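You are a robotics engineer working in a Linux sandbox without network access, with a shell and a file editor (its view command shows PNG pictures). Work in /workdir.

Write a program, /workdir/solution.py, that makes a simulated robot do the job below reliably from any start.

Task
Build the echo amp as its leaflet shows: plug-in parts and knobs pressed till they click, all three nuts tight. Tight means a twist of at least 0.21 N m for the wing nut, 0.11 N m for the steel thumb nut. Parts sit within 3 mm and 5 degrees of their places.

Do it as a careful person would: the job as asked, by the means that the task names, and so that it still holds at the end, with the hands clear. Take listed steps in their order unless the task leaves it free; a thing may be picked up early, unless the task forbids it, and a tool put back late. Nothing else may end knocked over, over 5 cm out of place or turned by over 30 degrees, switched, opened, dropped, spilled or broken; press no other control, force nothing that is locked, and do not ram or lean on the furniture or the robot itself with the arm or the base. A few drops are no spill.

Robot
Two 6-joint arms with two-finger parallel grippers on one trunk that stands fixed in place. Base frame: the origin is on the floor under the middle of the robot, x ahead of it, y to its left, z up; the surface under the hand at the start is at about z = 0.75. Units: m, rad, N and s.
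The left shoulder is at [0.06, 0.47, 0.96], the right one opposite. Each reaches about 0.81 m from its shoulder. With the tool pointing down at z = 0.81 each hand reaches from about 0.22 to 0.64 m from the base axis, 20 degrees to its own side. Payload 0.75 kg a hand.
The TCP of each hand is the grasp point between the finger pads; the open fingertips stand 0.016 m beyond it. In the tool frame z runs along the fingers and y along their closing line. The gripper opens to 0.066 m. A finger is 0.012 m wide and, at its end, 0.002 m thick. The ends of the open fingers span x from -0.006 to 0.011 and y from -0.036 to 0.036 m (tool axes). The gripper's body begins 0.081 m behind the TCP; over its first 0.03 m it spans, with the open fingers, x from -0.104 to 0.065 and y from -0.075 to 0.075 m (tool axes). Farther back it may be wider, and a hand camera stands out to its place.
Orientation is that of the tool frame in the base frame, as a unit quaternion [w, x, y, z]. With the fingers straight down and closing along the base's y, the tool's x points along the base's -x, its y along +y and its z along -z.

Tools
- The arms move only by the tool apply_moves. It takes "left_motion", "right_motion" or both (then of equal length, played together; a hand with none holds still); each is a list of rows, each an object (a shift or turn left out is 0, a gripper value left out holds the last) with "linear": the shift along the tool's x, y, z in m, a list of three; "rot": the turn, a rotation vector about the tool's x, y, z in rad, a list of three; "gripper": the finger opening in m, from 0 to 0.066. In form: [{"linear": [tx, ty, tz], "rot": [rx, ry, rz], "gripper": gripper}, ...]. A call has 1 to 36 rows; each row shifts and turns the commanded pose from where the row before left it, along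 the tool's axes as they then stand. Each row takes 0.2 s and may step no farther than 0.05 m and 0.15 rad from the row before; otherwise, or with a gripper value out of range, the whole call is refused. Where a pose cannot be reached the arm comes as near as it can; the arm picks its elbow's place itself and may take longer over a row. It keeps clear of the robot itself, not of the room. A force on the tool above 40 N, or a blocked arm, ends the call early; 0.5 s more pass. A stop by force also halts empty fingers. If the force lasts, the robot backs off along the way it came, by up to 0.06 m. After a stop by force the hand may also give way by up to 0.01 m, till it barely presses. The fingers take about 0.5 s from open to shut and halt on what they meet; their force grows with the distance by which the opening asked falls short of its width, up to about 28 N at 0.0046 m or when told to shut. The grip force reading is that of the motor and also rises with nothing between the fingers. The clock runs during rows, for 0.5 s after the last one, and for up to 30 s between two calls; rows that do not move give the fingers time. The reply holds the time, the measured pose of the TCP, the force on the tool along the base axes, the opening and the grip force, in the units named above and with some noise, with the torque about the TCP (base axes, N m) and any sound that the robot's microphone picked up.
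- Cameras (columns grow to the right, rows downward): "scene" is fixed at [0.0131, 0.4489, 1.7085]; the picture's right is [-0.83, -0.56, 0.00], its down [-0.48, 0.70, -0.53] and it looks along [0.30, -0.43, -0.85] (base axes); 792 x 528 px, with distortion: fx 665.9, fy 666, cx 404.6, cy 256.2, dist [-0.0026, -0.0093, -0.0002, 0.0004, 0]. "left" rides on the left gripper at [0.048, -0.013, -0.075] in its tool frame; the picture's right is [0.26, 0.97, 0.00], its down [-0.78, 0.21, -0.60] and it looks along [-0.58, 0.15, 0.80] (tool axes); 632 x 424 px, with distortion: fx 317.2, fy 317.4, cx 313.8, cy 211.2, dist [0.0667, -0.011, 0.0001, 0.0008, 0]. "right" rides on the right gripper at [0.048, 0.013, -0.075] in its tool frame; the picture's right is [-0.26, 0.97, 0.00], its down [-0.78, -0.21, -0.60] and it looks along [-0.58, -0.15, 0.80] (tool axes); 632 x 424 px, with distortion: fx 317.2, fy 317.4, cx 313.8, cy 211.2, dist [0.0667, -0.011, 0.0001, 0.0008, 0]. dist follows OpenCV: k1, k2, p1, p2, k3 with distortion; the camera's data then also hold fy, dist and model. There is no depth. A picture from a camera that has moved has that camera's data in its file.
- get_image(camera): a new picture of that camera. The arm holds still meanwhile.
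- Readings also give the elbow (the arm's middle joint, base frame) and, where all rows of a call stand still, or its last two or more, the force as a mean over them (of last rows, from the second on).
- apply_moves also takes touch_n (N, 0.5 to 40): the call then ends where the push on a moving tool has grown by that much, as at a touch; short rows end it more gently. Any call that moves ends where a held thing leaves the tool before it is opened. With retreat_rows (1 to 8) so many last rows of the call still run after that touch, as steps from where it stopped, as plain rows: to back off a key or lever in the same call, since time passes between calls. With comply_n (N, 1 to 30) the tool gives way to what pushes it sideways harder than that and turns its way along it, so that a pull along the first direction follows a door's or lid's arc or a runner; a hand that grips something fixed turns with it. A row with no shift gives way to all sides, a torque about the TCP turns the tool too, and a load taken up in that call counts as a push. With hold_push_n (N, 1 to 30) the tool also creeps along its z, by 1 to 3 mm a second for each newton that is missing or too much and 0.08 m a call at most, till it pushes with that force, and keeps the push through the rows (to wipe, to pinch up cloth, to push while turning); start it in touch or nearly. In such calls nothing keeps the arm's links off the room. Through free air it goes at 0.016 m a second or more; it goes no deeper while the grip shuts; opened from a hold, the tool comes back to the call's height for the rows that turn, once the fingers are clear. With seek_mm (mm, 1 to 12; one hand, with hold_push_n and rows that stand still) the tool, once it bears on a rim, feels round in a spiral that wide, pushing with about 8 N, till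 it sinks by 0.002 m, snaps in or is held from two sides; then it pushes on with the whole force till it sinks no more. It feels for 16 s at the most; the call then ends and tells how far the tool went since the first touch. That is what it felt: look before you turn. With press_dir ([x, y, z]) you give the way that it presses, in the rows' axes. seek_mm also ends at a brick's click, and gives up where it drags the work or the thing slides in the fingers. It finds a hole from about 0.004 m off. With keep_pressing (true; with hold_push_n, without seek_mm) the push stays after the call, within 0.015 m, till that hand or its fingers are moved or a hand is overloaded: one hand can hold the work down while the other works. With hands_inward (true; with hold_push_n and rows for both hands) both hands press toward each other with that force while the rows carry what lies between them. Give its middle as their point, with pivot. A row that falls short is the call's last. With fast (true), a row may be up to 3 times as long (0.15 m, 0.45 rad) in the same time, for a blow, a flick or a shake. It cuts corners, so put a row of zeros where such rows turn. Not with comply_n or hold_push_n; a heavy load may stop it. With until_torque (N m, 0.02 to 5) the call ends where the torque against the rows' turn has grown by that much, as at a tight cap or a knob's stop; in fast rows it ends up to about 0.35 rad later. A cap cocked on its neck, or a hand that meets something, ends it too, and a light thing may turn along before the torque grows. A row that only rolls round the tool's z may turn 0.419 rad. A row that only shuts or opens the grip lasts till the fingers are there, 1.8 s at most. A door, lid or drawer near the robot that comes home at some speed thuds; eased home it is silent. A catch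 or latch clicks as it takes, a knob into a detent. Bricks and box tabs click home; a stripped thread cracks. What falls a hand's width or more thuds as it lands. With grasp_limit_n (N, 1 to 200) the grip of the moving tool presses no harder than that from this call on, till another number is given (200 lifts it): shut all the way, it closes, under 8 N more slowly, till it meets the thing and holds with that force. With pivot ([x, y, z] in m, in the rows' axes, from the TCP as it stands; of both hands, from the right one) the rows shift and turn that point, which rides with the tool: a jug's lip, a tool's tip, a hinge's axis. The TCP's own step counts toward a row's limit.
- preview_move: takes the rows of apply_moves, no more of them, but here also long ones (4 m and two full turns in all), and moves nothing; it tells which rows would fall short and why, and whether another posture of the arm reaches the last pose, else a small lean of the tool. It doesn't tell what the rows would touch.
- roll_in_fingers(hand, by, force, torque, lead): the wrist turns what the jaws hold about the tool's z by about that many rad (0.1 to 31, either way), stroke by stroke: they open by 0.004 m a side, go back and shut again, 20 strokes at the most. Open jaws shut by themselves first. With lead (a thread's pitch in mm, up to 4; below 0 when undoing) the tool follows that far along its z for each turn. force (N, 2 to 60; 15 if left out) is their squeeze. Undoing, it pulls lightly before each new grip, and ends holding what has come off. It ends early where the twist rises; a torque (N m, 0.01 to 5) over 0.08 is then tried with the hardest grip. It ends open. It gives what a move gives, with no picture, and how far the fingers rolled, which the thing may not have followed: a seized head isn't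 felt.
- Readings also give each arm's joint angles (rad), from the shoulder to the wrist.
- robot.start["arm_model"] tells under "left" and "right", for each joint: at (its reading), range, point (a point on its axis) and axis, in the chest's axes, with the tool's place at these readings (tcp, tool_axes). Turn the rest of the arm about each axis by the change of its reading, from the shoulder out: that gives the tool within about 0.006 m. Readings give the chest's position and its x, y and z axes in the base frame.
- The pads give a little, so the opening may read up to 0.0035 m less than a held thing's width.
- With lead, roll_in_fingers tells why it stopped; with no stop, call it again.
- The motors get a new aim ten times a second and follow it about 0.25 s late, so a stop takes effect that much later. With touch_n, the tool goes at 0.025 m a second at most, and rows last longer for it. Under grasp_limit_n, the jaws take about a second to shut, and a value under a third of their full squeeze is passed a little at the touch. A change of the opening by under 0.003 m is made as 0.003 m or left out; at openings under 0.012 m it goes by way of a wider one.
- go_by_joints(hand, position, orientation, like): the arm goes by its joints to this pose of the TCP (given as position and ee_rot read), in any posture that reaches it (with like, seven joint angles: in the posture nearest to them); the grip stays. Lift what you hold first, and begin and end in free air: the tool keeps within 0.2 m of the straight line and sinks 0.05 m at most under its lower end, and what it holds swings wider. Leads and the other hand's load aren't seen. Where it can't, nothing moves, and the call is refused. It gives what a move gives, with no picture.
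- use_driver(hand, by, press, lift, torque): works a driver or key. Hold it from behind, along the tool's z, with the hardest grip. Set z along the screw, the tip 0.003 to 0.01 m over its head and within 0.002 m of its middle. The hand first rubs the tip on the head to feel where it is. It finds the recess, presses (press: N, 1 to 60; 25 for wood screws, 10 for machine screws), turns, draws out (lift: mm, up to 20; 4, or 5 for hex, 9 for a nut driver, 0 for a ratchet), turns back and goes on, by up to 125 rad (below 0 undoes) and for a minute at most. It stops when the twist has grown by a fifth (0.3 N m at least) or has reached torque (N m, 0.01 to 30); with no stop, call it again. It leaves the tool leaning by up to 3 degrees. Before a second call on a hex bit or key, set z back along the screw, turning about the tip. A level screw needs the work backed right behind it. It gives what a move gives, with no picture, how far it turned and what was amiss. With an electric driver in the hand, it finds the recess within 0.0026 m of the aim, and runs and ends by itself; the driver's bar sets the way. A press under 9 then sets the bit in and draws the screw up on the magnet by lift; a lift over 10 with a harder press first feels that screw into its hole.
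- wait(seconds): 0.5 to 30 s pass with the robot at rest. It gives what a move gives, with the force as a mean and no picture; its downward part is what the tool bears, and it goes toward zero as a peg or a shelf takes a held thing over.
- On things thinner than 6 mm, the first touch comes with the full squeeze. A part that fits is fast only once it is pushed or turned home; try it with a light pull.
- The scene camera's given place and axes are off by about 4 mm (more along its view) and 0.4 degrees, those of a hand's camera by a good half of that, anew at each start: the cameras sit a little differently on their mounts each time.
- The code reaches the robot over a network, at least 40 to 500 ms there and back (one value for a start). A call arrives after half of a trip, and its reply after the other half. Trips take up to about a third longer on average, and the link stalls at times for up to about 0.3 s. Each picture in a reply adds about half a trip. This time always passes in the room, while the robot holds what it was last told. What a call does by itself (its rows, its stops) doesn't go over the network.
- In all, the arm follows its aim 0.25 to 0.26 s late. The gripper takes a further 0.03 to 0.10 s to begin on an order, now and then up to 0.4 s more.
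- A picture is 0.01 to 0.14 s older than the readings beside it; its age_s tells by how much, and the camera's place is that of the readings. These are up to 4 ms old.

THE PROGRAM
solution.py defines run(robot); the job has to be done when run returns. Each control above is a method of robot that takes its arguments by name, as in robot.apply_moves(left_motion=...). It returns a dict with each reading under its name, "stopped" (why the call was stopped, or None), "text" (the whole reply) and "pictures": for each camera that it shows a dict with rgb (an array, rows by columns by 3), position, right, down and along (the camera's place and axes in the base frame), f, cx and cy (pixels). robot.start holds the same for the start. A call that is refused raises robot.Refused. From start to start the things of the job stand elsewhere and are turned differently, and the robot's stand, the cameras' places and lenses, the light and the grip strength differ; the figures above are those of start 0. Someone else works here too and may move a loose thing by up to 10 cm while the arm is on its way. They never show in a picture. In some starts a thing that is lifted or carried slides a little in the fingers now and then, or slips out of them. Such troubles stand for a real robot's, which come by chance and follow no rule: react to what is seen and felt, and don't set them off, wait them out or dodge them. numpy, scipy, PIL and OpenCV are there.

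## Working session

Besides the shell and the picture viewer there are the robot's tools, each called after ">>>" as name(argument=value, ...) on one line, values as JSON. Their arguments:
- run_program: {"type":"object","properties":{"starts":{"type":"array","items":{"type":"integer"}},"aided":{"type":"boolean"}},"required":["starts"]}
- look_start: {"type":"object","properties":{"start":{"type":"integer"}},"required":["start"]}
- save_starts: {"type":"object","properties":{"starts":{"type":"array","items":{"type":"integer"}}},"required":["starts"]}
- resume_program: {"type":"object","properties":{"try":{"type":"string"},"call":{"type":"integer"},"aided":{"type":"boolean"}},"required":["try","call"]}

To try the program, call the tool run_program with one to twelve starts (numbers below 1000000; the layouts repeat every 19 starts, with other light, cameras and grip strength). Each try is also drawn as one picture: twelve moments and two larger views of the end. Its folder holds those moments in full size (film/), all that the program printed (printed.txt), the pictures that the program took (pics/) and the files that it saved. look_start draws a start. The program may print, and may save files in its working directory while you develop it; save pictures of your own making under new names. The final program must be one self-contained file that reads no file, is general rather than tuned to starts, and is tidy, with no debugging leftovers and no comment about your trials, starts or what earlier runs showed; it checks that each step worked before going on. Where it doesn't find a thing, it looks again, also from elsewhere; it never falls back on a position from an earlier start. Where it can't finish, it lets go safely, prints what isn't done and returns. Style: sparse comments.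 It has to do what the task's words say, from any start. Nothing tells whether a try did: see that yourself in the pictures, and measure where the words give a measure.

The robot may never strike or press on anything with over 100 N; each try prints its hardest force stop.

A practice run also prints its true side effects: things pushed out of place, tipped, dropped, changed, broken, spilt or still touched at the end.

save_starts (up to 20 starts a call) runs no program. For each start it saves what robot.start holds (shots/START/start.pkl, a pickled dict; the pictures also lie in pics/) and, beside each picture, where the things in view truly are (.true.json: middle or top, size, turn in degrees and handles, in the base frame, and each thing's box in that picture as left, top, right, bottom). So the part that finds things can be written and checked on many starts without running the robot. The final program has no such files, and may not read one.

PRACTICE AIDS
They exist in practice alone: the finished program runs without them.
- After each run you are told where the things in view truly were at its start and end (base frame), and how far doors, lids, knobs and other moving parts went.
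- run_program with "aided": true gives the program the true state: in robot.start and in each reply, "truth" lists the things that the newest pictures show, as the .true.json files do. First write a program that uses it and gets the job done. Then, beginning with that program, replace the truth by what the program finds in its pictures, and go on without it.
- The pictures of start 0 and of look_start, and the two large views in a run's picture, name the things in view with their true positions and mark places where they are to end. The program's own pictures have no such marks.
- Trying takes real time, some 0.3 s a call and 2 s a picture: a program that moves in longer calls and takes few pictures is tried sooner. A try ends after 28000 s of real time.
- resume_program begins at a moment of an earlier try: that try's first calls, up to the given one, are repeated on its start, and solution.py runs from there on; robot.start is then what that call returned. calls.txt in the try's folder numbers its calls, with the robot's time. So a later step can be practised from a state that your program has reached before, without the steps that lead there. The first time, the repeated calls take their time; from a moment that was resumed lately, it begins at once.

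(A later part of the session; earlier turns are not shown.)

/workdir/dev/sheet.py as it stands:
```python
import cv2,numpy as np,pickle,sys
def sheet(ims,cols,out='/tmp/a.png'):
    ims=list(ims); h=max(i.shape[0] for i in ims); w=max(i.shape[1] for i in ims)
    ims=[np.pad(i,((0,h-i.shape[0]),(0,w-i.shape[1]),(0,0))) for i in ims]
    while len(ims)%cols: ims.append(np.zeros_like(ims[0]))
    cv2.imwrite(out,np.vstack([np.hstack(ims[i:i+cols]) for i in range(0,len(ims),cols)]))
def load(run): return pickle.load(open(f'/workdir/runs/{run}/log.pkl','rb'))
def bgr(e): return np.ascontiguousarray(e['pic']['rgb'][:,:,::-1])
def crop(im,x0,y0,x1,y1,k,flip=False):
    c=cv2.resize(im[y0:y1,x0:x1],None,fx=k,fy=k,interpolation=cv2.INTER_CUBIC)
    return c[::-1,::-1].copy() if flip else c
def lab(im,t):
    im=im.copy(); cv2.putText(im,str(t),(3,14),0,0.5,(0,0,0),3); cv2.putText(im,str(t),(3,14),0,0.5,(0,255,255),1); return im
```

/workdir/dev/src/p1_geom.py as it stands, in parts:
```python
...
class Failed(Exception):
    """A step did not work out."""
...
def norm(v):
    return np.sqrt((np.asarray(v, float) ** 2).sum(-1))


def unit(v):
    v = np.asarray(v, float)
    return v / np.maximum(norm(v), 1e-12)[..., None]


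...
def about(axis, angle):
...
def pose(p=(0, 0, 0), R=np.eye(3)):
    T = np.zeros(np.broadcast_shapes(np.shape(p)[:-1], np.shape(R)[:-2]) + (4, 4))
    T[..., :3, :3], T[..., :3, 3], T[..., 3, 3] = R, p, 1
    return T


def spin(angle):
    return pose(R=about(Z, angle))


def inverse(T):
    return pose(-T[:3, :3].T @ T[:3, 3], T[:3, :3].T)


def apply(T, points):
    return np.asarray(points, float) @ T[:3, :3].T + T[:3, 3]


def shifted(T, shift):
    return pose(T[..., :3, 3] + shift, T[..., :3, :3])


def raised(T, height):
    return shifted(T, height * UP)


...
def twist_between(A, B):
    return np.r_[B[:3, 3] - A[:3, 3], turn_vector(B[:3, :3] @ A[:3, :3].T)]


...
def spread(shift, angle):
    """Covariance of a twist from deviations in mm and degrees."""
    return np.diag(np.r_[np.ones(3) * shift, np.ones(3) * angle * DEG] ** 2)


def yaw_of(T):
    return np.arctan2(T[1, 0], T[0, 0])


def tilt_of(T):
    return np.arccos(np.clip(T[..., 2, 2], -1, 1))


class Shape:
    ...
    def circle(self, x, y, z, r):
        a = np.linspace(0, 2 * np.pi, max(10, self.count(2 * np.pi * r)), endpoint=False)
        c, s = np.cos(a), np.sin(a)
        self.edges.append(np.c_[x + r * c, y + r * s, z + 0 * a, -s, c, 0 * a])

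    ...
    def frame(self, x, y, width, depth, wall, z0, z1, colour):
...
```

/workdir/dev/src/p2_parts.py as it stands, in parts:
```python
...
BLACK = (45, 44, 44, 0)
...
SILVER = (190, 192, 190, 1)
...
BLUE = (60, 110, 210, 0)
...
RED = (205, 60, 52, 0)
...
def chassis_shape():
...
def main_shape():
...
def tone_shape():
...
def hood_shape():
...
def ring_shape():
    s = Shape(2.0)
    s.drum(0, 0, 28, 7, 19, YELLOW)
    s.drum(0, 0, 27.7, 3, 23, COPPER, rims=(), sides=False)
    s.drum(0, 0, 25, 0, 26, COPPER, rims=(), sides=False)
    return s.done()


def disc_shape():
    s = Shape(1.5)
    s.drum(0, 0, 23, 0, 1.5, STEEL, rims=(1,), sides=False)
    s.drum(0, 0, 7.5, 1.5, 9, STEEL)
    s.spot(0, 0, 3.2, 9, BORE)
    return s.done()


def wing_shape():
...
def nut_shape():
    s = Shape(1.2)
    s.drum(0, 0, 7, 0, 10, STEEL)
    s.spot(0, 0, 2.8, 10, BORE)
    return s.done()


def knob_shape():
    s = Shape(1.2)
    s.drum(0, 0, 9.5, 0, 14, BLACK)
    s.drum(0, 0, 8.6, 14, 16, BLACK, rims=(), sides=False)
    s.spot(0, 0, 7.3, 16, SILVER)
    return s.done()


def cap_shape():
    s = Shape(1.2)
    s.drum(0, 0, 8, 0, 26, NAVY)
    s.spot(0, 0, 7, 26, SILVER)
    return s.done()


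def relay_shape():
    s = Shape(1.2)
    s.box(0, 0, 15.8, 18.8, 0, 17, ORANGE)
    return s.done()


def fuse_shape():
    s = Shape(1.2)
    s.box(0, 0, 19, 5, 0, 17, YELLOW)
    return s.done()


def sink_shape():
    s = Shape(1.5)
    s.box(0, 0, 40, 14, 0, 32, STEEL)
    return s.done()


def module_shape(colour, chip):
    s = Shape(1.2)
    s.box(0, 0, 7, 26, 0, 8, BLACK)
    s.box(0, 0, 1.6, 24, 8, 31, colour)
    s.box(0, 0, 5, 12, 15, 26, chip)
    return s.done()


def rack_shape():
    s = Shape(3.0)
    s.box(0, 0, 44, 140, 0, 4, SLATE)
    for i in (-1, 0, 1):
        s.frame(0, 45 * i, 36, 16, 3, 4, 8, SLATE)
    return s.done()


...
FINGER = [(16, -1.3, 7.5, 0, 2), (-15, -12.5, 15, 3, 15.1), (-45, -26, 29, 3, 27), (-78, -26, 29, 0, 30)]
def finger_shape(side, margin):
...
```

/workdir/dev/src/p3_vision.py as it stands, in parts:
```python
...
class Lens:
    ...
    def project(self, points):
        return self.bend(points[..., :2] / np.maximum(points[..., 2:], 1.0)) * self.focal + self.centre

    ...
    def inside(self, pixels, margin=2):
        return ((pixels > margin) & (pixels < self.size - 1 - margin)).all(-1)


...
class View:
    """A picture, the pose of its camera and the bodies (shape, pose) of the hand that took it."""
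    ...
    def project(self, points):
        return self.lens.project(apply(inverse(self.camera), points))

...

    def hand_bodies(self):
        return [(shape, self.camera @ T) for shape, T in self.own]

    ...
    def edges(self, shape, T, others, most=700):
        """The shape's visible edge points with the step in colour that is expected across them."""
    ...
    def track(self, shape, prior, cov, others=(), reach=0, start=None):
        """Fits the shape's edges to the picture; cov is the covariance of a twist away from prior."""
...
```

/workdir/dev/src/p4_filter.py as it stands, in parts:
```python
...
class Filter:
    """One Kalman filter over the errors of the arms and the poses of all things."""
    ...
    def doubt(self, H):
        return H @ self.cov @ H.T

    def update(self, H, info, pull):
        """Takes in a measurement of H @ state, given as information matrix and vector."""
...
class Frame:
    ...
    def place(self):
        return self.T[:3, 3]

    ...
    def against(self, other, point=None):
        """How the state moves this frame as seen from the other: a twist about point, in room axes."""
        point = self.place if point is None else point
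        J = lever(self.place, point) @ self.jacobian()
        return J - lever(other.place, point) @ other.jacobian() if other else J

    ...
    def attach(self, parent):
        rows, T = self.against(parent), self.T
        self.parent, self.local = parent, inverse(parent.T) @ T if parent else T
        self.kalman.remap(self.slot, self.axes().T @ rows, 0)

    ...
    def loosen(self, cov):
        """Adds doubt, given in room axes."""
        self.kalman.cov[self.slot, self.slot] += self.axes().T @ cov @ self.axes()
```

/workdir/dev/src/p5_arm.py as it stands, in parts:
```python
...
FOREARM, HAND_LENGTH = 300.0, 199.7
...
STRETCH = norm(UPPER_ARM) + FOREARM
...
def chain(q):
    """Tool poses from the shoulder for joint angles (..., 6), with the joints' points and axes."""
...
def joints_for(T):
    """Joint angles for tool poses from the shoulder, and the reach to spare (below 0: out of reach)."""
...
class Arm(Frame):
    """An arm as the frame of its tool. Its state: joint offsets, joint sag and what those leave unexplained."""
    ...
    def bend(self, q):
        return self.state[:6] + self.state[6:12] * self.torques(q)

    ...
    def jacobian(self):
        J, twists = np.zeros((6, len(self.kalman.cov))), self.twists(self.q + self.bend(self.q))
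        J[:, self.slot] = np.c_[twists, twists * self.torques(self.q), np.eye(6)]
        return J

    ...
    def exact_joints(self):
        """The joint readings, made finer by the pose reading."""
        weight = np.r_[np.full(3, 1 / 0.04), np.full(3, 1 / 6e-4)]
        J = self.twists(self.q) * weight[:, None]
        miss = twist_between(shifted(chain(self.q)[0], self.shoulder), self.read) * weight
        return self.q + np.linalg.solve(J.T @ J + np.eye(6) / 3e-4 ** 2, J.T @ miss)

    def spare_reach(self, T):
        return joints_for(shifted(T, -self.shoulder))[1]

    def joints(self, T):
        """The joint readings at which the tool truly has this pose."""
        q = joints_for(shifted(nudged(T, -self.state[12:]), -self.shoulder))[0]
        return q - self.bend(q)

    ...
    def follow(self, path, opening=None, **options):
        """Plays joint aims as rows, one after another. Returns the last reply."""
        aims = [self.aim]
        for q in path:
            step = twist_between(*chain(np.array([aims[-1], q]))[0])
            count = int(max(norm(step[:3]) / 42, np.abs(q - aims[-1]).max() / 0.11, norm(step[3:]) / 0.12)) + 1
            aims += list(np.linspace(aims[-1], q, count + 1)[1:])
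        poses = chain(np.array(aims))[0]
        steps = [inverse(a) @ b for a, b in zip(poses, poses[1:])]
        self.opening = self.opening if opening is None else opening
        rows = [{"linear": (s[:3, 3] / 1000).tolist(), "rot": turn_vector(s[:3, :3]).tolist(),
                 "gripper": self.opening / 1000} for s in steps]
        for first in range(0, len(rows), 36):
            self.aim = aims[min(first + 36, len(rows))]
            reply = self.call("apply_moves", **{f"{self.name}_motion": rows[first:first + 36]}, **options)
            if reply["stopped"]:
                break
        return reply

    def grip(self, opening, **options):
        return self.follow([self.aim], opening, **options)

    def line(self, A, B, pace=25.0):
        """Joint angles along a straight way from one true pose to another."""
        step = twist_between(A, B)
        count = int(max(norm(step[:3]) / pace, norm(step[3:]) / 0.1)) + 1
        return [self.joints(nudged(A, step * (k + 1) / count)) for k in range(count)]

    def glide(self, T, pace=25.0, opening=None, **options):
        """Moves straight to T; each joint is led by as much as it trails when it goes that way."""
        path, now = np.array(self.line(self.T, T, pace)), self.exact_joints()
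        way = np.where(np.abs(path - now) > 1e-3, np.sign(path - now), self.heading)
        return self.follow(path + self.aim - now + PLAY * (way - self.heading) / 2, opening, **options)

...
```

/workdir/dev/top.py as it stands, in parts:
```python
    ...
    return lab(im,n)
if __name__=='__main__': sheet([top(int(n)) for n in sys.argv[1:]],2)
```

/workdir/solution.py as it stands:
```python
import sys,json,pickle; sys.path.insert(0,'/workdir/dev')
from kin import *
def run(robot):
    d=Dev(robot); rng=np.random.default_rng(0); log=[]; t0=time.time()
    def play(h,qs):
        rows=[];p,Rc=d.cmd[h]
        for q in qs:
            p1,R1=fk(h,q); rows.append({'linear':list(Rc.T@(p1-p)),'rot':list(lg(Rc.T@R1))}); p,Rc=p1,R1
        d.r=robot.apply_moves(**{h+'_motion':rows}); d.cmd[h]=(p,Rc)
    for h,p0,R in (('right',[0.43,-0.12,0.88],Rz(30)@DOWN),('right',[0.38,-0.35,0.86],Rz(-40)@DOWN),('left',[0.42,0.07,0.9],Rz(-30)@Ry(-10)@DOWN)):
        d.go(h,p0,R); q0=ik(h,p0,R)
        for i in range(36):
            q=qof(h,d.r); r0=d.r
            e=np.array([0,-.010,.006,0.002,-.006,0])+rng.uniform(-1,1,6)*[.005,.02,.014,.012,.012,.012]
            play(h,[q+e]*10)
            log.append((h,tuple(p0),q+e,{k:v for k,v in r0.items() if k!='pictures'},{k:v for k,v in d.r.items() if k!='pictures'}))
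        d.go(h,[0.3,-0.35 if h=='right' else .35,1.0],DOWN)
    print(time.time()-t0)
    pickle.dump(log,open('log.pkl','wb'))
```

```bash
cd /workdir/dev; cat >> src/p2_parts.py <<'EOF'
PINCH = np.array([3.0, 0.0, 11.0])
DOWN = np.diag([-1.0, 1.0, -1.0])
LEANS = (0, 8, -8, 16, -16, 24, -24, 32, -32)
LYING_LEANS = (90, -90, 78, -78, 66, -66, 40, -50)


class Kind:
    """A sort of part. Each pinch is a point, the heading of the closing line and the width there."""

    def __init__(self, name, shape, turns=1, pinches=(), lies=False, weight=0.0):
        self.name, self.shape, self.weight, self.lies = name, shape, weight, lies
        self.turns = spin(np.arange(turns) * 2 * np.pi / turns)
        self.rests = [np.eye(4)] + ([pose((0, 0, shape.high[Y]), about(X, np.pi / 2))] if lies else [])
        grips = []
        for k, (point, heading, width) in enumerate(pinches):
            for flip in (0, 180)[:2 if turns % 2 else 1]:
                for lean in LEANS + (LYING_LEANS if lies and not k else ()):
                    R = about(Z, (heading + flip - 90) * DEG) @ DOWN @ about(Y, lean * DEG)
                    T = pose(point - R @ PINCH, R)
                    if abs(lean) > 35:
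                        side = -np.sign(R[Y, Z])
                        sunk = -shape.high[Y] + 0.8 - (side * apply(T, [(-2, 0, 16), (8, 0, 16)])[:, Y]).min()
                        T = shifted(T, (0, side * max(sunk, 0), 0))
                    grips.append((T, width))
        self.grips = np.array([T for T, _ in grips])
        self.widths = np.array([width for _, width in grips])


CHASSIS = Kind("chassis", chassis_shape(), 1, [((0, -46, 17), 0, 8), ((0, -46, 17), 90, 24)])
RING = Kind("ring transformer", ring_shape(), 24, [((0, 0, 13), 0, 56)], weight=2.0)
DISC = Kind("clamp disc", disc_shape(), 24, [((0, 0, 7.5), 0, 15)])
WING = Kind("wing nut", wing_shape(), 2, [((0, 0, 8), 0, 32)])
TONE = Kind("tone board", tone_shape(), 1, [((x, 0, 8), 90, 13.5) for x in (-19, 19)])
MAIN = Kind("main board", main_shape(), 1, [((0, 0, 2), 90, 56)])
CAP = Kind("capacitor", cap_shape(), 24, [((0, 0, 17), 0, 16)], lies=True)
RELAY = Kind("relay", relay_shape(), 2, [((0, 0, 12), 0, 15.8), ((0, 0, 12), 90, 18.8)])
FUSE = Kind("fuse", fuse_shape(), 2, [((0, 0, 12), 0, 19), ((0, 0, 12), 90, 5)], lies=True)
SINK = Kind("heat sink", sink_shape(), 2, [((0, 0, 21), 0, 40), ((0, 0, 24), 90, 14)], lies=True)
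BLUE_MODULE = Kind("blue module", module_shape(BLUE, BLACK), 2, [((0, 0, 22), 0, 5), ((0, 0, 24), 90, 24)])
RED_MODULE = Kind("red module", module_shape(RED, SILVER), 2, [((0, 0, 22), 0, 5), ((0, 0, 24), 90, 24)])
HOOD = Kind("hood", hood_shape(), 1, [((0, 6, 83), 90, 9)], weight=2.5)
NUT = Kind("thumb nut", nut_shape(), 24, [((0, 0, 6.5), 0, 14)])
KNOB = Kind("knob", knob_shape(), 24, [((0, 0, 9), 0, 19)])
RACK = Kind("rack", rack_shape(), 2)


EOF
sed -i '/^DOWN = np.diag/d' src/p5_arm.py
cat > src/p6_room.py <<'EOF'
# ---------------------------------------------------------------- room to move

def skin(near, far, pace):
    """Points on the sides of a frustum between two rectangles (z, x from, x to, y from, y to)."""
    points = []
    for z, x0, x1, y0, y1 in np.linspace(near, far, int(abs(far[0] - near[0]) / pace) + 2):
        points += [(x, y, z) for x in np.linspace(x0, x1, int((x1 - x0) / pace) + 2) for y in (y0, y1)]
        points += [(x, y, z) for y in np.linspace(y0, y1, int((y1 - y0) / pace) + 2)[1:-1] for x in (x0, x1)]
    return np.array(points)


def block(x0, x1, y0, y1, z0, z1, pace=11):
    axes = [np.linspace(a, b, int((b - a) / pace) + 2) for a, b in ((x0, x1), (y0, y1))]
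    return np.r_[[(x, y, z1) for x in axes[0] for y in axes[1]], skin((z0, x0, x1, y0, y1), (z1, x0, x1, y0, y1), 22)]


TIP_POINTS = skin((16, -3, 9, 0, 2.3), (-15, -13, 16, 0, 15.5), 3.5)
SHANK_POINTS = np.r_[skin(FINGER[1], FINGER[2], 7), skin(FINGER[2], FINGER[3], 12)]
BODY_POINTS = np.r_[block(-20, 32, -75, 75, -110, -78), block(40, 66, -27, 27, -95, -68),
                    block(-104, -60, -22, 22, -135, -88), block(-40, 40, -40, 40, -230, -110, 40)]
TIGHT, EASY, WIDE = (1, 3, 7), (4, 8, 14), (14, 14, 22)


class Room:
    """A height map of the table and what stands on it, also grown sideways by some margins."""

    CORNER, SIZE = np.array([100, -900]), (850, 1700)

    def __init__(self, ground, bodies):
        self.maps = {0: ground.copy()}
        for shape, T in bodies:
            for low, high, tube in zip(shape.lows, shape.highs, shape.tubes):
                corners = np.array(list(itertools.product(*zip(low, high))))
                if tube[2] < 1e3:
                    rim = tube[:2] + tube[2] * about(Z, np.arange(12) * np.pi / 6)[:, :2, X]
                    corners = np.array([(*p, z) for p in rim for z in (low[Z], high[Z])])
                self.stamp(self.maps[0], apply(T, corners))
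        grown = self.maps[0]
        for margin in range(1, max(WIDE) + 1):
            grown = cv2.dilate(grown, cv2.getStructuringElement(cv2.MORPH_CROSS if margin % 2 == 0 else cv2.MORPH_RECT, (3, 3)))
            if margin in TIGHT + EASY + WIDE:
                self.maps[margin] = grown

    @classmethod
    def stamp(cls, heights, points):
        cells = np.clip((points[:, :2] - cls.CORNER).round().astype(np.int32), 0, np.array(cls.SIZE) - 1)
        low, high = cells.min(0), cells.max(0) + 1
        mask = np.zeros(high - low, np.uint8)
        cv2.fillConvexPoly(mask, cv2.convexHull(np.ascontiguousarray((cells - low)[:, ::-1])), 1)
        patch = heights[low[0]:high[0], low[1]:high[1]]
        np.maximum(patch, mask * np.float32(points[:, Z].max()), out=patch)

    def heights(self, points, margin=0):
        i, j = (np.clip((points[..., k] - self.CORNER[k] + 0.5).astype(np.int32), 0, self.SIZE[k] - 1) for k in (0, 1))
        return self.maps[margin][i, j]

    def above(self, poses, points, margin):
        """For each pose, how far the lowest of its points stays above the map."""
        poses = poses.astype(np.float32)
        placed = points.astype(np.float32) @ np.swapaxes(poses[:, :3, :3], 1, 2) + poses[:, None, :3, 3]
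        return (placed[..., Z] - self.heights(placed, margin)).min(1)

    def clearance(self, poses, opening, margins):
        """For each tool pose, how far the hand could still sink."""
        least = self.above(poses, BODY_POINTS, margins[2]) - margins[2]
        for points, margin, spare in ((TIP_POINTS, margins[0], -1.5), (SHANK_POINTS, margins[1], margins[1])):
            points = points + (0, opening / 2, 0)
            least = np.minimum(least, self.above(poses, np.r_[points, points * (1, -1, 1)], margin) - spare)
        return least


def opening_for(width, slack):
    return min(66.0, width + 2 * slack)


def grasp_costs(room, arm, poses, width, lean_cost):
    """How awkward each tool pose is for this arm; infinite where it is out of reach or room."""
    shape, poses = poses.shape[:-2], poses.reshape(-1, 4, 4)
    lean = np.pi - tilt_of(poses)
    spare = np.minimum(arm.spare_reach(poses), arm.spare_reach(raised(poses, 40)) + 2)
    cost = lean_cost * (lean / (16 * DEG)) ** 2 + 2 * np.maximum(1 - spare / 50, 0) ** 2
    cost[(spare < 14) | (lean > 56 * DEG) | (np.abs(poses[:, Z, Y]) > 0.15)] = np.inf
    open_ones = np.nonzero(np.isfinite(cost))[0]
    for slack, margins, fine in ((7, EASY, 1.0), (4, EASY, 2.0), (3, TIGHT, np.inf)):
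        if len(open_ones):
            open_ones = open_ones[room.clearance(poses[open_ones], opening_for(width, slack), margins) < 0]
            cost[open_ones] += fine
    return cost.reshape(shape)


def hoisted(arm, T, height, drawn_in):
    """T lifted to a height and drawn toward the shoulder as far as the reach asks, or farther."""
    T = raised(T, max(height - T[Z, 3], 0))
    wrist = apply(T, (0, 0, -HAND_LENGTH)) - arm.shoulder
    most = np.sqrt(max((STRETCH - 15) ** 2 - wrist[Z] ** 2, 1)) - drawn_in
    return shifted(T, -np.r_[unit(wrist[:2]), 0] * max(norm(wrist[:2]) - most, 0))


def route(room, arm, goal, opening, cargo):
    """Joint angles that lead to the goal over everything; cargo holds points of what the hand carries."""
    start, best = arm.T, (-np.inf, None)
    for height, drawn_in in itertools.product((0, 850, 890, 930, 980, 1040), (0, 120)):
        A, B = hoisted(arm, start, height, drawn_in), hoisted(arm, goal, height, drawn_in)
        if min(arm.spare_reach(A), arm.spare_reach(B)) < -10:
            continue
        a, b = arm.joints(A), arm.joints(B)
        path = arm.line(start, A) + list(np.linspace(a, b, int(np.abs(b - a).max() / 0.04) + 2)) + arm.line(B, goal)
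        poses = shifted(chain(np.array(path) + arm.bend(a))[0], arm.shoulder)
        away = np.minimum(*(np.maximum(norm((poses - end)[:, :2, 3]), 100 * norm((poses - end)[:, :3, :3]).max(1))
                            for end in (start, goal)))
        spare = np.inf
        for chosen, margins, rise in ((away > 20, WIDE, 22), ((away > 6) & (away <= 20), EASY, 8)):
            if chosen.any():
                spare = min(spare, room.clearance(poses[chosen], opening, margins).min() - rise)
                if len(cargo):
                    spare = min(spare, room.above(poses[chosen], cargo, margins[1]).min() - rise)
        if spare > best[0]:
            best = spare, (arm.line(start, A, 40) if A is not start else []) + [a, b] + arm.line(B, goal, 40)
        if spare > 0:
            break
    if best[0] < -15:
        raise Failed("no free way for the arm")
    return best[1]


EOF
cat > src/p8_work.py <<'EOF'
# ---------------------------------------------------------------- handling things

LYING = np.diag(np.r_[1, 1, 0.3, 0.6 * DEG, 0.6 * DEG, 3 * DEG] ** 2)
FINGERS = {side: finger_shape(side, 0) for side in (-1, 1)}
FINGER_COVERS = {side: finger_shape(side, 1.0) for side in (-1, 1)}


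class Thing(Frame):
    def __init__(self, kalman, kind, T, cov):
        super().__init__(kalman, None, T, cov)
        self.kind, self.shape, self.name = kind, kind.shape, kind.name

    @property
    def middle(self):
        return apply(self.T, self.shape.middle)


class Bench:
    """The table with its things, and the arms' skills on it."""

    def __init__(self, robot):
        self.robot, self.kalman, self.things = robot, Filter(), []
        self.arms = [Arm(robot, self.kalman, name) for name in HANDS]
        self.ground = np.zeros(Room.SIZE, np.float32)
        Room.stamp(self.ground, np.array([(x, y, TABLE_Z) for x in (220, 950) for y in (-900, 800)]))

    def other(self, arm):
        return self.arms[arm is self.arms[0]]

    def add(self, kind, T, cov):
        self.things.append(Thing(self.kalman, kind, T, cov))
        return self.things[-1]

    def all_of(self, kind):
        return [thing for thing in self.things if thing.kind is kind]

    def room(self, without=()):
        return Room(self.ground, [(t.shape, t.T) for t in self.things if t not in without and t.parent not in self.arms])

    def view(self, arm, picture=None):
        picture = picture or arm.picture()
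        tool = inverse(arm.camera.local)
        own = [(FINGER_COVERS[side], tool @ pose((0, side * arm.gap / 2, 0))) for side in (-1, 1)]
        return View(picture, arm.camera.T, own)

    def fit(self, view, arm, frame, shape, T, others):
        H = frame.against(arm.camera, T[:3, 3])
        cov = self.kalman.doubt(H)
        J = view.jacobian(apply(T, shape.middle)[None], T[:3, 3])[0]
        reach = min(3 * np.sqrt(np.linalg.eigvalsh(J @ cov @ J.T).max()), 45)
        return H, view.track(shape, T, cov, others, reach if reach > 4 else 0)

    def accept(self, view, arm, H, T, fit, floor):
        soften = np.linalg.inv(np.eye(6) + fit.info @ floor)
        self.kalman.update(H, soften @ fit.info, soften @ (fit.info @ twist_between(T, fit.T) + fit.pull))
        view.camera = arm.camera.T

    def measure(self, view, arm, thing, least=0.55):
        """Fits a known thing to the picture and, if it matches, learns from that."""
        if not view.shows(thing.middle, thing.shape.radius):
            return False
        T, others = thing.T, [(t.shape, t.T) for t in self.things if t is not thing]
        H, fit = self.fit(view, arm, thing, thing.shape, T, others)
        thing.fit = fit
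        if fit.share < least or fit.count < 15:
            return False
        self.accept(view, arm, H, T, fit, spread(0.12, 0.15 / thing.shape.radius / DEG))
        return True

    def measure_fingers(self, arm, picture=None):
        view = self.view(arm, picture)
        view.own = []
        for side in (-1, 1):
            T = arm.T @ pose((0, side * arm.gap / 2, 0))
            H, fit = self.fit(view, arm, arm, FINGERS[side], T, [])
            if fit.share > 0.6:
                self.accept(view, arm, H, T, fit, spread(0.3, 0.3))

    def look(self, arm, *things):
        """Takes a picture and measures these things in it. Returns those that were seen."""
        view = self.view(arm)
        return [thing for thing in things if self.measure(view, arm, thing)]

    def travel(self, arm, goal, opening=None, without=()):
        cargo = np.zeros((0, 3))
        if arm.held:
            points = arm.held.shape.edges[:, :3]
            cargo = apply(arm.held.local, points[::len(points) // 150 + 1])
        path = route(self.room(without), arm, goal, max(arm.gap, opening or 0), cargo)
        if arm.follow(path + [path[-1]], opening)["stopped"]:
            raise Failed("the arm was stopped on its way")

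    def park(self, arm):
        side = np.sign(arm.shoulder[Y])
        self.travel(arm, pose((330, side * 480, 980), about(Z, -side * 0.3) @ DOWN))


EOF
python3 - <<'EOF'
s=open('/workdir/dev/src/p3_vision.py').read()
s=s.replace('''    def hand_bodies(self):''','''    def shows(self, point, radius=0.0):
        local = apply(inverse(self.camera), point)
        return local[Z] > 20 and self.lens.inside(self.lens.project(local), -radius * self.lens.focal[0] / local[Z])

    def hand_bodies(self):''')
open('/workdir/dev/src/p3_vision.py','w').write(s)
EOF
cat > build.py <<'EOF'
import sys,glob
src=''.join(open(f).read() for f in sorted(glob.glob('/workdir/dev/src/p*.py')))
open('/workdir/dev/core.py','w').write(src)
if len(sys.argv)>1:
    src='import sys\nsys.path.insert(0,"/workdir/dev")\nfrom devkit import *\n'+open('/workdir/dev/'+sys.argv[1]).read()
open('/workdir/solution.py','w').write(src.rstrip()+'\n')
EOF
cat > devkit.py <<'EOF'
import pickle,os,json,time,glob,io
import core
from core import *
np.set_printoptions(precision=2,suppress=True,linewidth=170)
KINDS={k.name:k for k in vars(core).values() if isinstance(k,Kind)}
ALIAS={'amplifier chassis':'chassis','amplifier hood':'hood','steel thumb nut':'thumb nut','flat fuse':'fuse','blue player module':'blue module','red radio module':'red module'}
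def kind_of(n):
    n=ALIAS.get(n,n)
    return KINDS.get(n) or (KNOB if 'knob' in n else None)
def truth_pose(t):
    k=kind_of(t['name']);R=about(Z,t['yaw']*DEG)
    if t['tilt']>45: R=R@about(X,np.pi/2)
    return pose(np.array(t['centre'])*1000-R@k.shape.middle,R)
def from_truth(b,truth):
    for t in truth:
        k=kind_of(t['name'])
        if k is None: print('unknown',t['name']);continue
        T=truth_pose(t)
        if abs(T[2,3]-750)<2.5: T[2,3]=750
        b.add(k,T,np.diag(np.r_[1,1,.3,.3*DEG,.3*DEG,1*DEG]**2))
    Room.stamp(b.ground,np.array([(x,y,1100) for x in (590,700) for y in (-250,350)]))
NV=[0]
def snap(b,view,arm,tag=''):
    os.makedirs('views',exist_ok=True)
    pickle.dump(dict(tag=tag,hand=arm.name,pic=view.picture,camera=view.camera,tool=arm.T,gap=arm.gap,time=arm.reply['time'],
        things=[(t.name,t.T,getattr(t.parent,'name',None)) for t in b.things]),open(f'views/{NV[0]:03d}.pkl','wb'));NV[0]+=1
_vi=View.__init__
def vi(self,picture,*a,**k): _vi(self,picture,*a,**k);self.picture=picture
View.__init__=vi
def look(self,arm,*things):
    view=self.view(arm);seen=[]
    txt=''
    for t in things:
        before=inverse(arm.camera.T)@t.T;t.fit=None
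        ok=self.measure(view,arm,t)
        d=twist_between(arm.camera.T@before,t.T)
        if t.fit: txt+=f" | {t.name} {'ok' if ok else 'NO'} {t.fit.share:.2f}/{t.fit.count} d={d[:3].round(1)} {norm(d[3:])/DEG:.1f}"
        if ok: seen.append(t)
    print(f'  v{NV[0]} {arm.name[0]}'+txt);snap(self,view,arm)
    return seen
Bench.look=look
class P(pickle.Pickler):
    def persistent_id(s,o):
        if o is s.robot: return 'robot'
        if isinstance(o,Kind): return 'K'+o.name
        if isinstance(o,Shape):
            for k in KINDS.values():
                if k.shape is o: return 'S'+k.name
class U(pickle.Unpickler):
    def persistent_load(s,p): return s.robot if p=='robot' else KINDS[p[1:]] if p[0]=='K' else KINDS[p[1:]].shape
def save(b,name):
    for t in b.things: t.fit=None
    with open(name+'.state','wb') as f: p=P(f);p.robot=b.robot;p.dump(b)
    print('SAVED',name,'call',b.robot.calls,'t',max(a.reply['time'] for a in b.arms))
def restore(robot,path):
    with open(path,'rb') as f: u=U(f);u.robot=robot;return u.load()
class Counting:
    def __init__(s,robot,calls=0): s._r=robot;s.calls=calls;s.start=robot.start;s.Refused=robot.Refused;s.verbose=False;s.truth=None
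    def __getattr__(s,n):
        f=getattr(s._r,n)
        def g(**k):
            s.calls+=1;r=f(**k)
            if r.get('truth'): s.truth=r['truth']
            extra=[l for l in r['text'].split('\n') if l and not l.startswith(('time','left_','right_','chest','truth'))] if n!='get_image' else []
            if r.get('stopped') or extra: print(f'    #{s.calls} {n} t={r.get("time")} stop={r.get("stopped")}',extra)
            return r
        return g
def st(arm,goal=None,tag=''):
    s=f'  {tag} t={arm.reply["time"]} p={arm.place.round(1)} gap={arm.gap:.1f} gf={arm.reply[arm.name+"_gripper_force"]} F={arm.force} tq={arm.reply[arm.name+"_torque"]} lag={((arm.aim-arm.exact_joints())*1e3).round(0)}'
    if goal is not None: e=twist_between(goal,arm.T);s+=f' err={e[:3].round(1)} {(e[3:]/DEG).round(1)}'
    print(s)
def best_grasp(b,thing,goals=(),arms=None,only=None):
    k=thing.kind;room=b.room([thing]);out=[]
    for arm in arms or b.arms:
        for g,(G,w) in enumerate(zip(k.grips,k.widths)):
            if only and not only(g): continue
            c=grasp_costs(room,arm,thing.T@k.turns@G,w,.3);tot=c.min();pl=None
            for T in goals:
                d=grasp_costs(room,arm,T@k.turns@G,w,1.);tot+=d.min();pl=d.argmin()
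            out.append((tot,arm,k.turns[c.argmin()]@G,w,pl))
    return min(out,key=lambda o:o[0])
EOF
cat > show.py <<'EOF'
import sys;sys.path.insert(0,'/workdir/dev')
from devkit import *
from sheet import sheet,lab
def run_dir(n): return sorted(glob.glob(f'/workdir/runs/{int(n):03d}_*'))[0] if str(n).isdigit() else glob.glob(f'/workdir/runs/{n}*')[0]
def load_view(run,i):
    e=pickle.load(open(f'{run_dir(run)}/views/{i:03d}.pkl','rb'))
    tool=inverse(e['camera'])@e['tool']
    v=View(e['pic'],e['camera'],[(FINGER_COVERS[s],tool@pose((0,s*e['gap']/2,0))) for s in(-1,1)])
    return e,v
def overlay(e,v,k=1.,box=None,dots=True):
    im=cv2.resize(np.clip(v.image,0,255).astype(np.uint8)[:,:,::-1],None,fx=k,fy=k,interpolation=cv2.INTER_CUBIC).copy()
    bodies=[(KINDS[n].shape,T) for n,T,_ in e['things']]
    if dots:
        for i,(s,T) in enumerate(bodies):
            if not v.shows(apply(T,s.middle),s.radius): continue
            l,t,sure=v.edges(s,T,bodies[:i]+bodies[i+1:],3000)
            if len(l):
                for p in v.project(apply(T,l)): cv2.circle(im,tuple(((p+.5)*k-.5).round().astype(int)),1 if k>2.9 else 0,(255,0,255),-1)
        for s in(-1,1):
            for p in v.project(apply(e['tool']@pose((0,s*e['gap']/2,0)),FINGERS[s].edges[:,:3])): cv2.circle(im,tuple(((p+.5)*k-.5).round().astype(int)),0,(255,255,0),-1)
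    if box is not None: im=im[int(box[1]*k):int(box[3]*k),int(box[0]*k):int(box[2]*k)]
    return im[::-1,::-1].copy()
if __name__=='__main__':
    a=sys.argv[1:];run=a[0];mode=a[1];ids=[int(x) for x in a[2:]]
    k,box,cols={'f':(.78,None,3),'F':(1.18,None,2),'c':(2,(190,30,440,250),3),'C':(3,(190,30,440,250),2),'s':(1.5,(190,30,440,250),4)}[mode[0]]
    sheet([lab(overlay(*load_view(run,i),k,box,'n' not in mode),i) for i in ids],cols)
EOF
cat > e1.py <<'EOF'
def run(robot):
    robot=Counting(robot);b=Bench(robot);L,R=b.arms
    from_truth(b,json.load(open('/workdir/shots/0/pics/000_scene.true.json'))['things'])
    for a in b.arms: b.measure_fingers(a,robot.start['pictures'][a.name]);print(a.name,(a.camera.local-a.mount)[:3,3])
    ch=b.all_of(CHASSIS)[0];big=lambda:[t for k in(CHASSIS,HOOD,MAIN,TONE) for t in b.all_of(k)]
    b.park(R)
    for a,views in((L,[((330,40,930),-30,30),((400,120,900),-90,20),((330,200,900),20,15)]),(R,[((330,-80,930),30,20),((400,-160,900),90,20),((360,-250,900),-20,15)])):
        for (p,yaw,g) in views:
            b.travel(a,pose(p,about(Z,yaw*DEG)@DOWN),g);st(a)
            b.look(a,*big());b.measure_fingers(a)
        print(a.name,(a.camera.local-a.mount)[:3,3],a.state[:6]/DEG)
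        if a is L: b.park(L)
    save(b,'cal')
    c,arm,G,w,_=best_grasp(b,ch,[shifted(ch.T,(-50,0,0))],[R]);print(c,arm.name,w)
    b.travel(arm,raised(ch.T@G,45),w+20);b.look(arm,ch)
    for h in(10,0,0): arm.glide(raised(ch.T@G,h));st(arm,raised(ch.T@G,h))
    b.look(arm,ch)
    arm.grip(0);st(arm);b.look(arm,ch);ch.attach(arm)
    goal=shifted(arm.T,(-50,0,0))
    arm.glide(goal,5);st(arm,goal);ch.loosen(spread(1,1));b.look(arm,ch)
    goal=shifted(arm.T,(50,20,0))
    arm.glide(goal,5);st(arm,goal);ch.loosen(spread(1,1));b.look(arm,ch)
    for h in(10,10,10):
        goal=raised(arm.T,h);arm.glide(goal,5);st(arm,goal);ch.loosen(spread(1,2));b.look(arm,ch);print(ch.place,tilt_of(ch.T)/DEG)
    arm.glide(raised(arm.T,-30),5);st(arm);arm.grip(w+20);ch.attach(None);arm.glide(raised(arm.T,60));ch.loosen(spread(1,2));b.look(arm,ch);print(ch.place,yaw_of(ch.T)/DEG)
EOF
python3 build.py e1.py; cat > /tmp/t.py <<'EOF'
import sys;sys.path.insert(0,'/workdir/dev')
from devkit import *
class Rb: pass
r=Rb();r.start=pickle.load(open('/workdir/shots/0/start.pkl','rb'))
b=Bench(r);L,R=b.arms
from_truth(b,json.load(open('/workdir/shots/0/pics/000_scene.true.json'))['things'])
for a in b.arms:
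    print(a.mount,a.aim,a.q,joints_for(shifted(a.read,-a.shoulder)))
    b.measure_fingers(a,r.start['pictures'][a.name]);print(a.name,(a.camera.local-a.mount)[:3,3])
t=time.time();room=b.room();print(time.time()-t)
ch=b.all_of(CHASSIS)[0]
t=time.time();print(best_grasp(b,ch,[shifted(ch.T,(-50,0,0))],[R]));print(time.time()-t)
t=time.time();print(len(route(room,R,pose((330,-480,980),DOWN),66,[])));print(time.time()-t)
print(len(TIP_POINTS),len(SHANK_POINTS),len(BODY_POINTS))
EOF
python3 /tmp/t.py
```

```text
[[  0.26  -0.78  -0.58  47.5 ]
 [  0.97   0.2    0.15 -12.2 ]
 [ -0.    -0.6    0.8  -75.51]
 [  0.     0.     0.     1.  ]] [-0.92  0.37  1.13 -0.    1.65 -0.92] [-0.92  0.37  1.13 -0.    1.65 -0.92] (array([-0.92,  0.37,  1.13,  0.  ,  1.65, -0.92]), np.float64(65.42364858197766))
left [ 1.94  0.62 -0.88]
[[ -0.26  -0.78  -0.58  47.88]
 [  0.97  -0.21  -0.15  12.23]
 [ -0.    -0.6    0.8  -75.26]
 [  0.     0.     0.     1.  ]] [0.73 0.19 1.48 0.   1.49 0.72] [0.73 0.19 1.48 0.   1.49 0.72] (array([ 0.73,  0.19,  1.48, -0.  ,  1.49,  0.72]), np.float64(120.35813339605107))
right [ 0.26 -3.45 -0.45]
0.05073094367980957
(np.float64(0.08195059034714176), <core.Arm object at 0x7f5904e98e10>, array([[ -1.,   0.,   0.,   3.],
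       [  0.,   1.,   0., -46.],
       [  0.,   0.,  -1.,  28.],
       [  0.,   0.,   0.,   1.]]), np.int64(24), np.int64(0))
0.06951427459716797
4
0.003812074661254883
190 178 416
```

>>> run_program(starts=[0])

```text
start 0: the program crashed; ended at 21 s after 12 calls; force stops 0; side effects: none; picture: runs/010_start0/film.png
truly, at the start (base frame, m): amplifier chassis middle [0.466, -0.03, 0.786], turned -88.0 degrees; ring transformer middle [0.346, 0.15, 0.763], turned -51.0 degrees; clamp disc middle [0.307, -0.032, 0.754], turned -39.0 degrees; main board middle [0.513, -0.228, 0.764], turned -90.0 degrees; tone board middle [0.512, -0.314, 0.772], turned 0.0 degrees; amplifier hood middle [0.488, 0.214, 0.795], turned 89.0 degrees; wing nut middle [0.394, 0.392, 0.757], turned -120.0 degrees; capacitor middle [0.454, -0.504, 0.758], turned 93.0 degrees; capacitor middle [0.373, -0.202, 0.758], turned 28.0 degrees; heat sink middle [0.578, -0.266, 0.757], turned -21.0 degrees; relay middle [0.313, -0.348, 0.758], turned 6.0 degrees; blue player module middle [0.311, -0.207, 0.769], turned -108.0 degrees; red radio module middle [0.297, -0.25, 0.769], turned -108.0 degrees; flat fuse middle [0.597, -0.384, 0.753], turned 28.0 degrees; steel thumb nut middle [0.325, -0.513, 0.755], turned -107.0 degrees; steel thumb nut middle [0.387, -0.346, 0.755], turned -18.0 degrees
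truly, at the end (base frame, m): amplifier chassis middle [0.466, -0.03, 0.786], turned -88.0 degrees; ring transformer middle [0.346, 0.15, 0.763], turned -51.0 degrees; clamp disc middle [0.307, -0.032, 0.754], turned -39.0 degrees; main board middle [0.513, -0.228, 0.764], turned -90.0 degrees; tone board middle [0.512, -0.314, 0.772], turned 0.0 degrees; amplifier hood middle [0.488, 0.214, 0.795], turned 89.0 degrees; wing nut middle [0.394, 0.392, 0.757], turned -120.0 degrees; capacitor middle [0.454, -0.504, 0.758], turned 93.0 degrees; capacitor middle [0.373, -0.202, 0.758], turned 28.0 degrees; heat sink middle [0.578, -0.266, 0.757], turned -21.0 degrees; relay middle [0.313, -0.348, 0.758], turned 6.0 degrees; blue player module middle [0.311, -0.207, 0.769], turned -108.0 degrees; red radio module middle [0.297, -0.25, 0.769], turned -108.0 degrees; flat fuse middle [0.597, -0.384, 0.753], turned 28.0 degrees; steel thumb nut middle [0.325, -0.513, 0.755], turned -107.0 degrees; steel thumb nut middle [0.387, -0.346, 0.755], turned -18.0 degrees
nts allow a turn about the tool's z of: [3.316, -2.618]"]
    #2 apply_moves t=6.1 stop=None ["left joints allow a turn about the tool's z of: [3.491, -2.443]"]
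   t=6.1 p=[331.2  38.1 935.1] gap=30.1 gf=0.1 F=[ 1.2 -1.5  3.1] tq=[0.22, 0.19, 0.01] lag=[ 0.  2. 14. -0. -6.  6.]
  v0 l | chassis ok 0.85/293 d=[0.9 2.2 3. ] 0.7 | hood ok 0.94/74 d=[-0.8 -1.3 -0.9] 0.6 | main board NO 0.00/0 d=[-0.  0.  0.] 0.0 | tone board NO 0.00/0 d=[-0.  0.  0.] 0.0
    #5 apply_moves t=10.6 stop=None ["left joints allow a turn about the tool's z of: [2.269, -3.84]"]
   t=10.6 p=[399.3 117.7 892.4] gap=20.1 gf=0.1 F=[ 10.8 -11.8  -1. ] tq=[0.21, 0.23, 0.02] lag=[  4. -23.  12.   0.  -5.   2.]
  v1 l | chassis ok 0.94/412 d=[-0.3  0.4  1.1] 0.2 | hood ok 0.81/113 d=[ 0.5  1.3 -2.7] 0.4 | main board NO 0.45/111 d=[ 0. -0.  0.] 0.0 | tone board ok 0.57/88 d=[-1.5  1.1 -1.4] 0.4
    #8 apply_moves t=16.3 stop=None ["left joints allow a turn about the tool's z of: [4.189, -1.92]"]
   t=16.3 p=[329.7 199.4 896.1] gap=14.9 gf=0.1 F=[ 6.3 -5.7 -2.5] tq=[-0.08, 0.05, 0.0] lag=[ 1. -9. -1.  1.  6.  0.]
  v2 l | chassis ok 0.66/81 d=[0.4 0.2 0. ] 0.0 | hood ok 1.00/52 d=[ 1.  -0.8 -0.4] 0.1
left [ 1.62  0.67 -1.02] [-0.15 -0.18 -0.02 -0.18  0.14 -0.36]
    #11 apply_moves t=21.1 stop=None ["left joints allow a turn about the tool's z of: [2.618, -3.316]"]
Traceback (most recent call last):
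  File "solution.py", line 12, in run
    b.travel(a,pose(p,about(Z,yaw*DEG)@DOWN),g);st(a)
    ~~~~~~~~^^^^^^^^^^^^^^^^^^^^^^^^^^^^^^^^^^^
  File "/workdir/dev/core.py", line 1125, in travel
    if arm.follow(path + [path[-1]], opening)["stopped"]:
       ~~~~~~~~~~^^^^^^^^^^^^^^^^^^^^^^^^^^^^
  File "/workdir/dev/core.py", line 885, in follow
    reply = self.call("apply_moves", **{f"{self.name}_motion": rows[first:first + 36]}, **options)
  File "/workdir/dev/core.py", line 864, in call
    reply = getattr(self.robot, control)(**arguments)
  File "/workdir/dev/devkit.py", line 62, in g
    s.calls+=1;r=f(**k)
                 ~^^^^^
Refused: row 12 steps farther than a row can; nothing moved
```

```bash
cd /workdir/dev; python3 - <<'EOF'
s=open('src/p5_arm.py').read()
a=s.index("            step = twist_between(*chain(np.array([aims[-1], q]))[0])");b=s.index("        poses = chain(np.array(aims))[0]")
s=s[:a]+'''            fine = chain(np.linspace(aims[-1], q, 21))[0]
            shift, swing = norm(np.diff(fine[:, :3, 3], axis=0)), norm(np.diff(fine[:, :3, :3], axis=0)).max(1)
            count = int(max(20 * shift.max() / 46, 20 * swing.max() / 0.12, np.abs(q - aims[-1]).max() / 0.14)) + 1
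            aims += list(np.linspace(aims[-1], q, count + 1)[1:])
'''+s[b:]
open('src/p5_arm.py','w').write(s)
s=open('devkit.py').read()
s=s.replace("('time','left_','right_','chest','truth')","('time','left_','right_','chest','truth','left joints allow','right joints allow')")
open('devkit.py','w').write(s)
EOF
python3 build.py e1.py
```

```text
(no output)
```

>>> run_program(starts=[0])

```text
start 0: the program ran to its end; ended at 58 s after 42 calls; force stops 1, the hardest at 40 N; side effects: none; picture: runs/011_start0/film.png
truly, at the start (base frame, m): amplifier chassis middle [0.466, -0.03, 0.786], turned -88.0 degrees; ring transformer middle [0.346, 0.15, 0.763], turned -51.0 degrees; clamp disc middle [0.307, -0.032, 0.754], turned -39.0 degrees; main board middle [0.513, -0.228, 0.764], turned -90.0 degrees; tone board middle [0.512, -0.314, 0.772], turned 0.0 degrees; amplifier hood middle [0.488, 0.214, 0.795], turned 89.0 degrees; wing nut middle [0.394, 0.392, 0.757], turned -120.0 degrees; capacitor middle [0.454, -0.504, 0.758], turned 93.0 degrees; capacitor middle [0.373, -0.202, 0.758], turned 28.0 degrees; heat sink middle [0.578, -0.266, 0.757], turned -21.0 degrees; relay middle [0.313, -0.348, 0.758], turned 6.0 degrees; blue player module middle [0.311, -0.207, 0.769], turned -108.0 degrees; red radio module middle [0.297, -0.25, 0.769], turned -108.0 degrees; flat fuse middle [0.597, -0.384, 0.753], turned 28.0 degrees; steel thumb nut middle [0.325, -0.513, 0.755], turned -107.0 degrees; steel thumb nut middle [0.387, -0.346, 0.755], turned -18.0 degrees
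truly, at the end (base frame, m): amplifier chassis middle [0.463, -0.01, 0.786], turned -90.0 degrees; ring transformer middle [0.346, 0.15, 0.763], turned -51.0 degrees; clamp disc middle [0.307, -0.032, 0.754], turned -39.0 degrees; main board middle [0.513, -0.228, 0.764], turned -90.0 degrees; tone board middle [0.512, -0.314, 0.772], turned 0.0 degrees; amplifier hood middle [0.488, 0.214, 0.795], turned 89.0 degrees; wing nut middle [0.394, 0.392, 0.757], turned -120.0 degrees; capacitor middle [0.454, -0.504, 0.758], turned 93.0 degrees; capacitor middle [0.373, -0.202, 0.758], turned 28.0 degrees; relay middle [0.313, -0.348, 0.758], turned 6.0 degrees; blue player module middle [0.311, -0.207, 0.769], turned -108.0 degrees; red radio module middle [0.297, -0.25, 0.769], turned -108.0 degrees; flat fuse middle [0.597, -0.384, 0.753], turned 28.0 degrees; steel thumb nut middle [0.387, -0.346, 0.755], turned -18.0 degrees; amplifier knob middle [0.514, 0.354, 0.758], turned -56.0 degrees; amplifier knob middle [0.6, 0.216, 0.758], turned -84.0 degrees
5] gap=44.0 gf=0.0 F=[-13.2 -13.8   2. ] tq=[0.22, -0.08, -0.02] lag=[ 1. -0.  2.  2. -2.  2.] err=[-0.4 -0.5 -0.2] [-0.3  0.3 -0.2]
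  v7 r | chassis ok 0.91/428 d=[-0.3 -0.2  0.2] 0.0
   t=41.4 p=[420.3 -36.1 778.8] gap=23.9 gf=27.8 F=[0.7 1.1 4.5] tq=[-0.27, 0.25, 0.12] lag=[ 0. -3.  5.  5. -7.  2.]
  v8 r | chassis ok 0.93/308 d=[ 0.2  0.  -0. ] 0.0
   t=44.5 p=[387.8 -44.9 778.9] gap=23.9 gf=28.2 F=[16.5 14.  -5.1] tq=[-0.11, 0.31, -0.04] lag=[ 34. -25.  17.  18.  -0. -11.] err=[17.1 -8.5  0.3] [ 0.4 -0.9 -2.5]
  v9 r | chassis ok 0.96/329 d=[-0.1 -0.3 -0.7] 1.1
   t=47.6 p=[412.3 -12.3 778. ] gap=24.2 gf=28.1 F=[-19.9 -21.7   5. ] tq=[0.24, -0.38, -0.17] lag=[-12.   5. -13.   3.  -3. -22.] err=[-25.9  13.   -0.9] [-0.3  1.7  1.6]
  v10 r | chassis ok 0.61/219 d=[-1.9 -1.7  2.5] 2.2
   t=49.2 p=[415.6 -13.8 780.6] gap=23.9 gf=28.1 F=[ 0.7  2.8 -9.7] tq=[0.15, -0.12, -0.07] lag=[ -6. -36.  -1.   2.   1. -11.] err=[ 2.5 -1.  -7.5] [0.  0.1 0.3]
  v11 r | chassis ok 0.75/247 d=[ 1.  -0.3 -1.3] 1.2
[460.44 -10.74 753.77] 0.7038570056881542
    #35 apply_moves t=51.1 stop=stopped in row 3 (right hand): the force on the tool passed its limit at 40 N (the readings are from after the stop); the commanded pose is now the measured one ['stops so far: 1, the hardest at 40 N', 'stopped in row 3 (right hand): the force on the tool passed its limit at 40 N (the readings are from after the stop); the commanded pose is now the measured one']
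   t=51.1 p=[415.  -16.4 781.4] gap=23.9 gf=27.4 F=[ 6.5  6.8 -0.4] tq=[-0.13, -0.02, 0.01] lag=[0. 0. 0. 0. 0. 0.] err=[-1.  -2.2 -9.2] [-0.5  0.5  0. ]
  v12 r | chassis ok 0.92/307 d=[ 1.1  0.2 -0.4] 0.5
[461.   -13.35 753.6 ] 1.2698209099432296
    #37 apply_moves t=52.6 stop=None ['stops so far: 1, the hardest at 40 N']
   t=52.6 p=[413.6 -18.7 782.6] gap=23.9 gf=27.6 F=[  9.9  11.6 -12.4] tq=[0.05, -0.05, 0.04] lag=[ -0. -38.   1.   2.  -1.   1.] err=[-1.9 -1.9 -8.6] [-0.8  0.4  0.2]
  v13 r | chassis ok 0.95/317 d=[-0.   0.7 -0.2] 1.0
[459.37 -15.17 754.31] 1.7640055402413282
    #39 apply_moves t=54.9 stop=None ['stops so far: 1, the hardest at 40 N']
   t=54.9 p=[417.3 -12.6 778.6] gap=23.9 gf=28.2 F=[ 2.9  4.8 10.6] tq=[-0.35, 0.1, -0.08] lag=[ -1.   8.   9.   2. -15. -13.]
    #40 apply_moves t=56.0 stop=None ['stops so far: 1, the hardest at 40 N']
    #41 apply_moves t=57.2 stop=None ['stops so far: 1, the hardest at 40 N']
  v14 r | chassis ok 0.93/457 d=[-1.  -4.2  0.9] 2.5
[464.18  -9.48 751.98] -90.36390381630378
```

```bash
cd /workdir; sed -n 8,22p runs/011_start0/printed.txt | cut -c1-260; python3 dev/show.py 11 f 1 4 6 7 8 14
```

```text
  v2 l | chassis ok 0.92/106 d=[ 0.4 -0.9  2.1] 0.2 | hood ok 1.00/50 d=[ 0.3 -0.6 -1.3] 0.3
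left [ 1.83  0.57 -1.03] [-0.31  0.42 -0.22 -0.01  0.48 -0.57]
   t=22.9 p=[328.7 -80.4 929. ] gap=20.1 gf=0.1 F=[ -8.3 -10.8  -2.2] tq=[0.23, -0.06, 0.0] lag=[-2.  2. -7. -0.  3.  6.]
  v3 r | chassis ok 0.80/233 d=[-4.5  1.2  0.2] 1.8 | hood NO 0.00/0 d=[ 0.  0. -0.] 0.0 | main board ok 0.82/427 d=[-2.7  2.  -4.6] 1.2 | tone board ok 0.97/374 d=[-0.   1.  -1.1] 0.3
   t=27.0 p=[ 400.4 -160.8  892.3] gap=20.1 gf=0.0 F=[11.1 10.  -2.2] tq=[-0.25, 0.15, 0.03] lag=[  2. -19.   4.  -0.  -2.  -3.]
  v4 r | chassis ok 0.94/459 d=[ 0.2  1.5 -1. ] 0.5 | hood ok 0.88/58 d=[ 0.4 -0.2 -1.4] 0.0 | main board ok 0.90/418 d=[ 1.  -1.5 -2.1] 0.3
   t=32.4 p=[ 359.1 -247.6  896. ] gap=15.2 gf=0.0 F=[10.2  6.7 -1.5] tq=[-0.07, 0.22, -0.04] lag=[ -5. -13.   3.  -3.   2.   1.]
  v5 r | chassis ok 0.96/179 d=[ 0.1 -0.4 -0.1] 0.1 | main board NO 0.00/0 d=[ 0. -0. -0.] 0.0 | tone board ok 0.92/260 d=[-0.2 -0.2 -0.4] 0.0
right [ 1.83 -1.99 -3.32] [ 0.84  0.77 -0.39 -2.32  0.14  0.75]
SAVED cal call 20 t 32.4
0.07146305845222055 right 24
  v6 r | chassis ok 0.92/469 d=[-1.4 -0.8 -1.6] 0.5
   t=38.0 p=[421.5 -33.6 789.7] gap=44.0 gf=0.0 F=[-1.3 -0.6  4. ] tq=[-0.25, 0.08, 0.06] lag=[ 1.  1. 11.  7. -7.  1.] err=[0.9 1.4 0. ] [ 0.2 -0.  -0.3]
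   t=38.8 p=[420.5 -34.7 779.7] gap=44.0 gf=0.0 F=[-1.6 -0.8  3.3] tq=[0.06, 0.05, -0.05] lag=[1. 4. 5. 2. 0. 1.] err=[-0.1  0.3  0. ] [ 0.2 -0.1  0.2]
   t=39.7 p=[420.3 -35.5 779.5] gap=44.0 gf=0.0 F=[-13.2 -13.8   2. ] tq=[0.22, -0.08, -0.02] lag=[ 1. -0.  2.  2. -2.  2.] err=[-0.4 -0.5 -0.2] [-0.3  0.3 -0.2]
```

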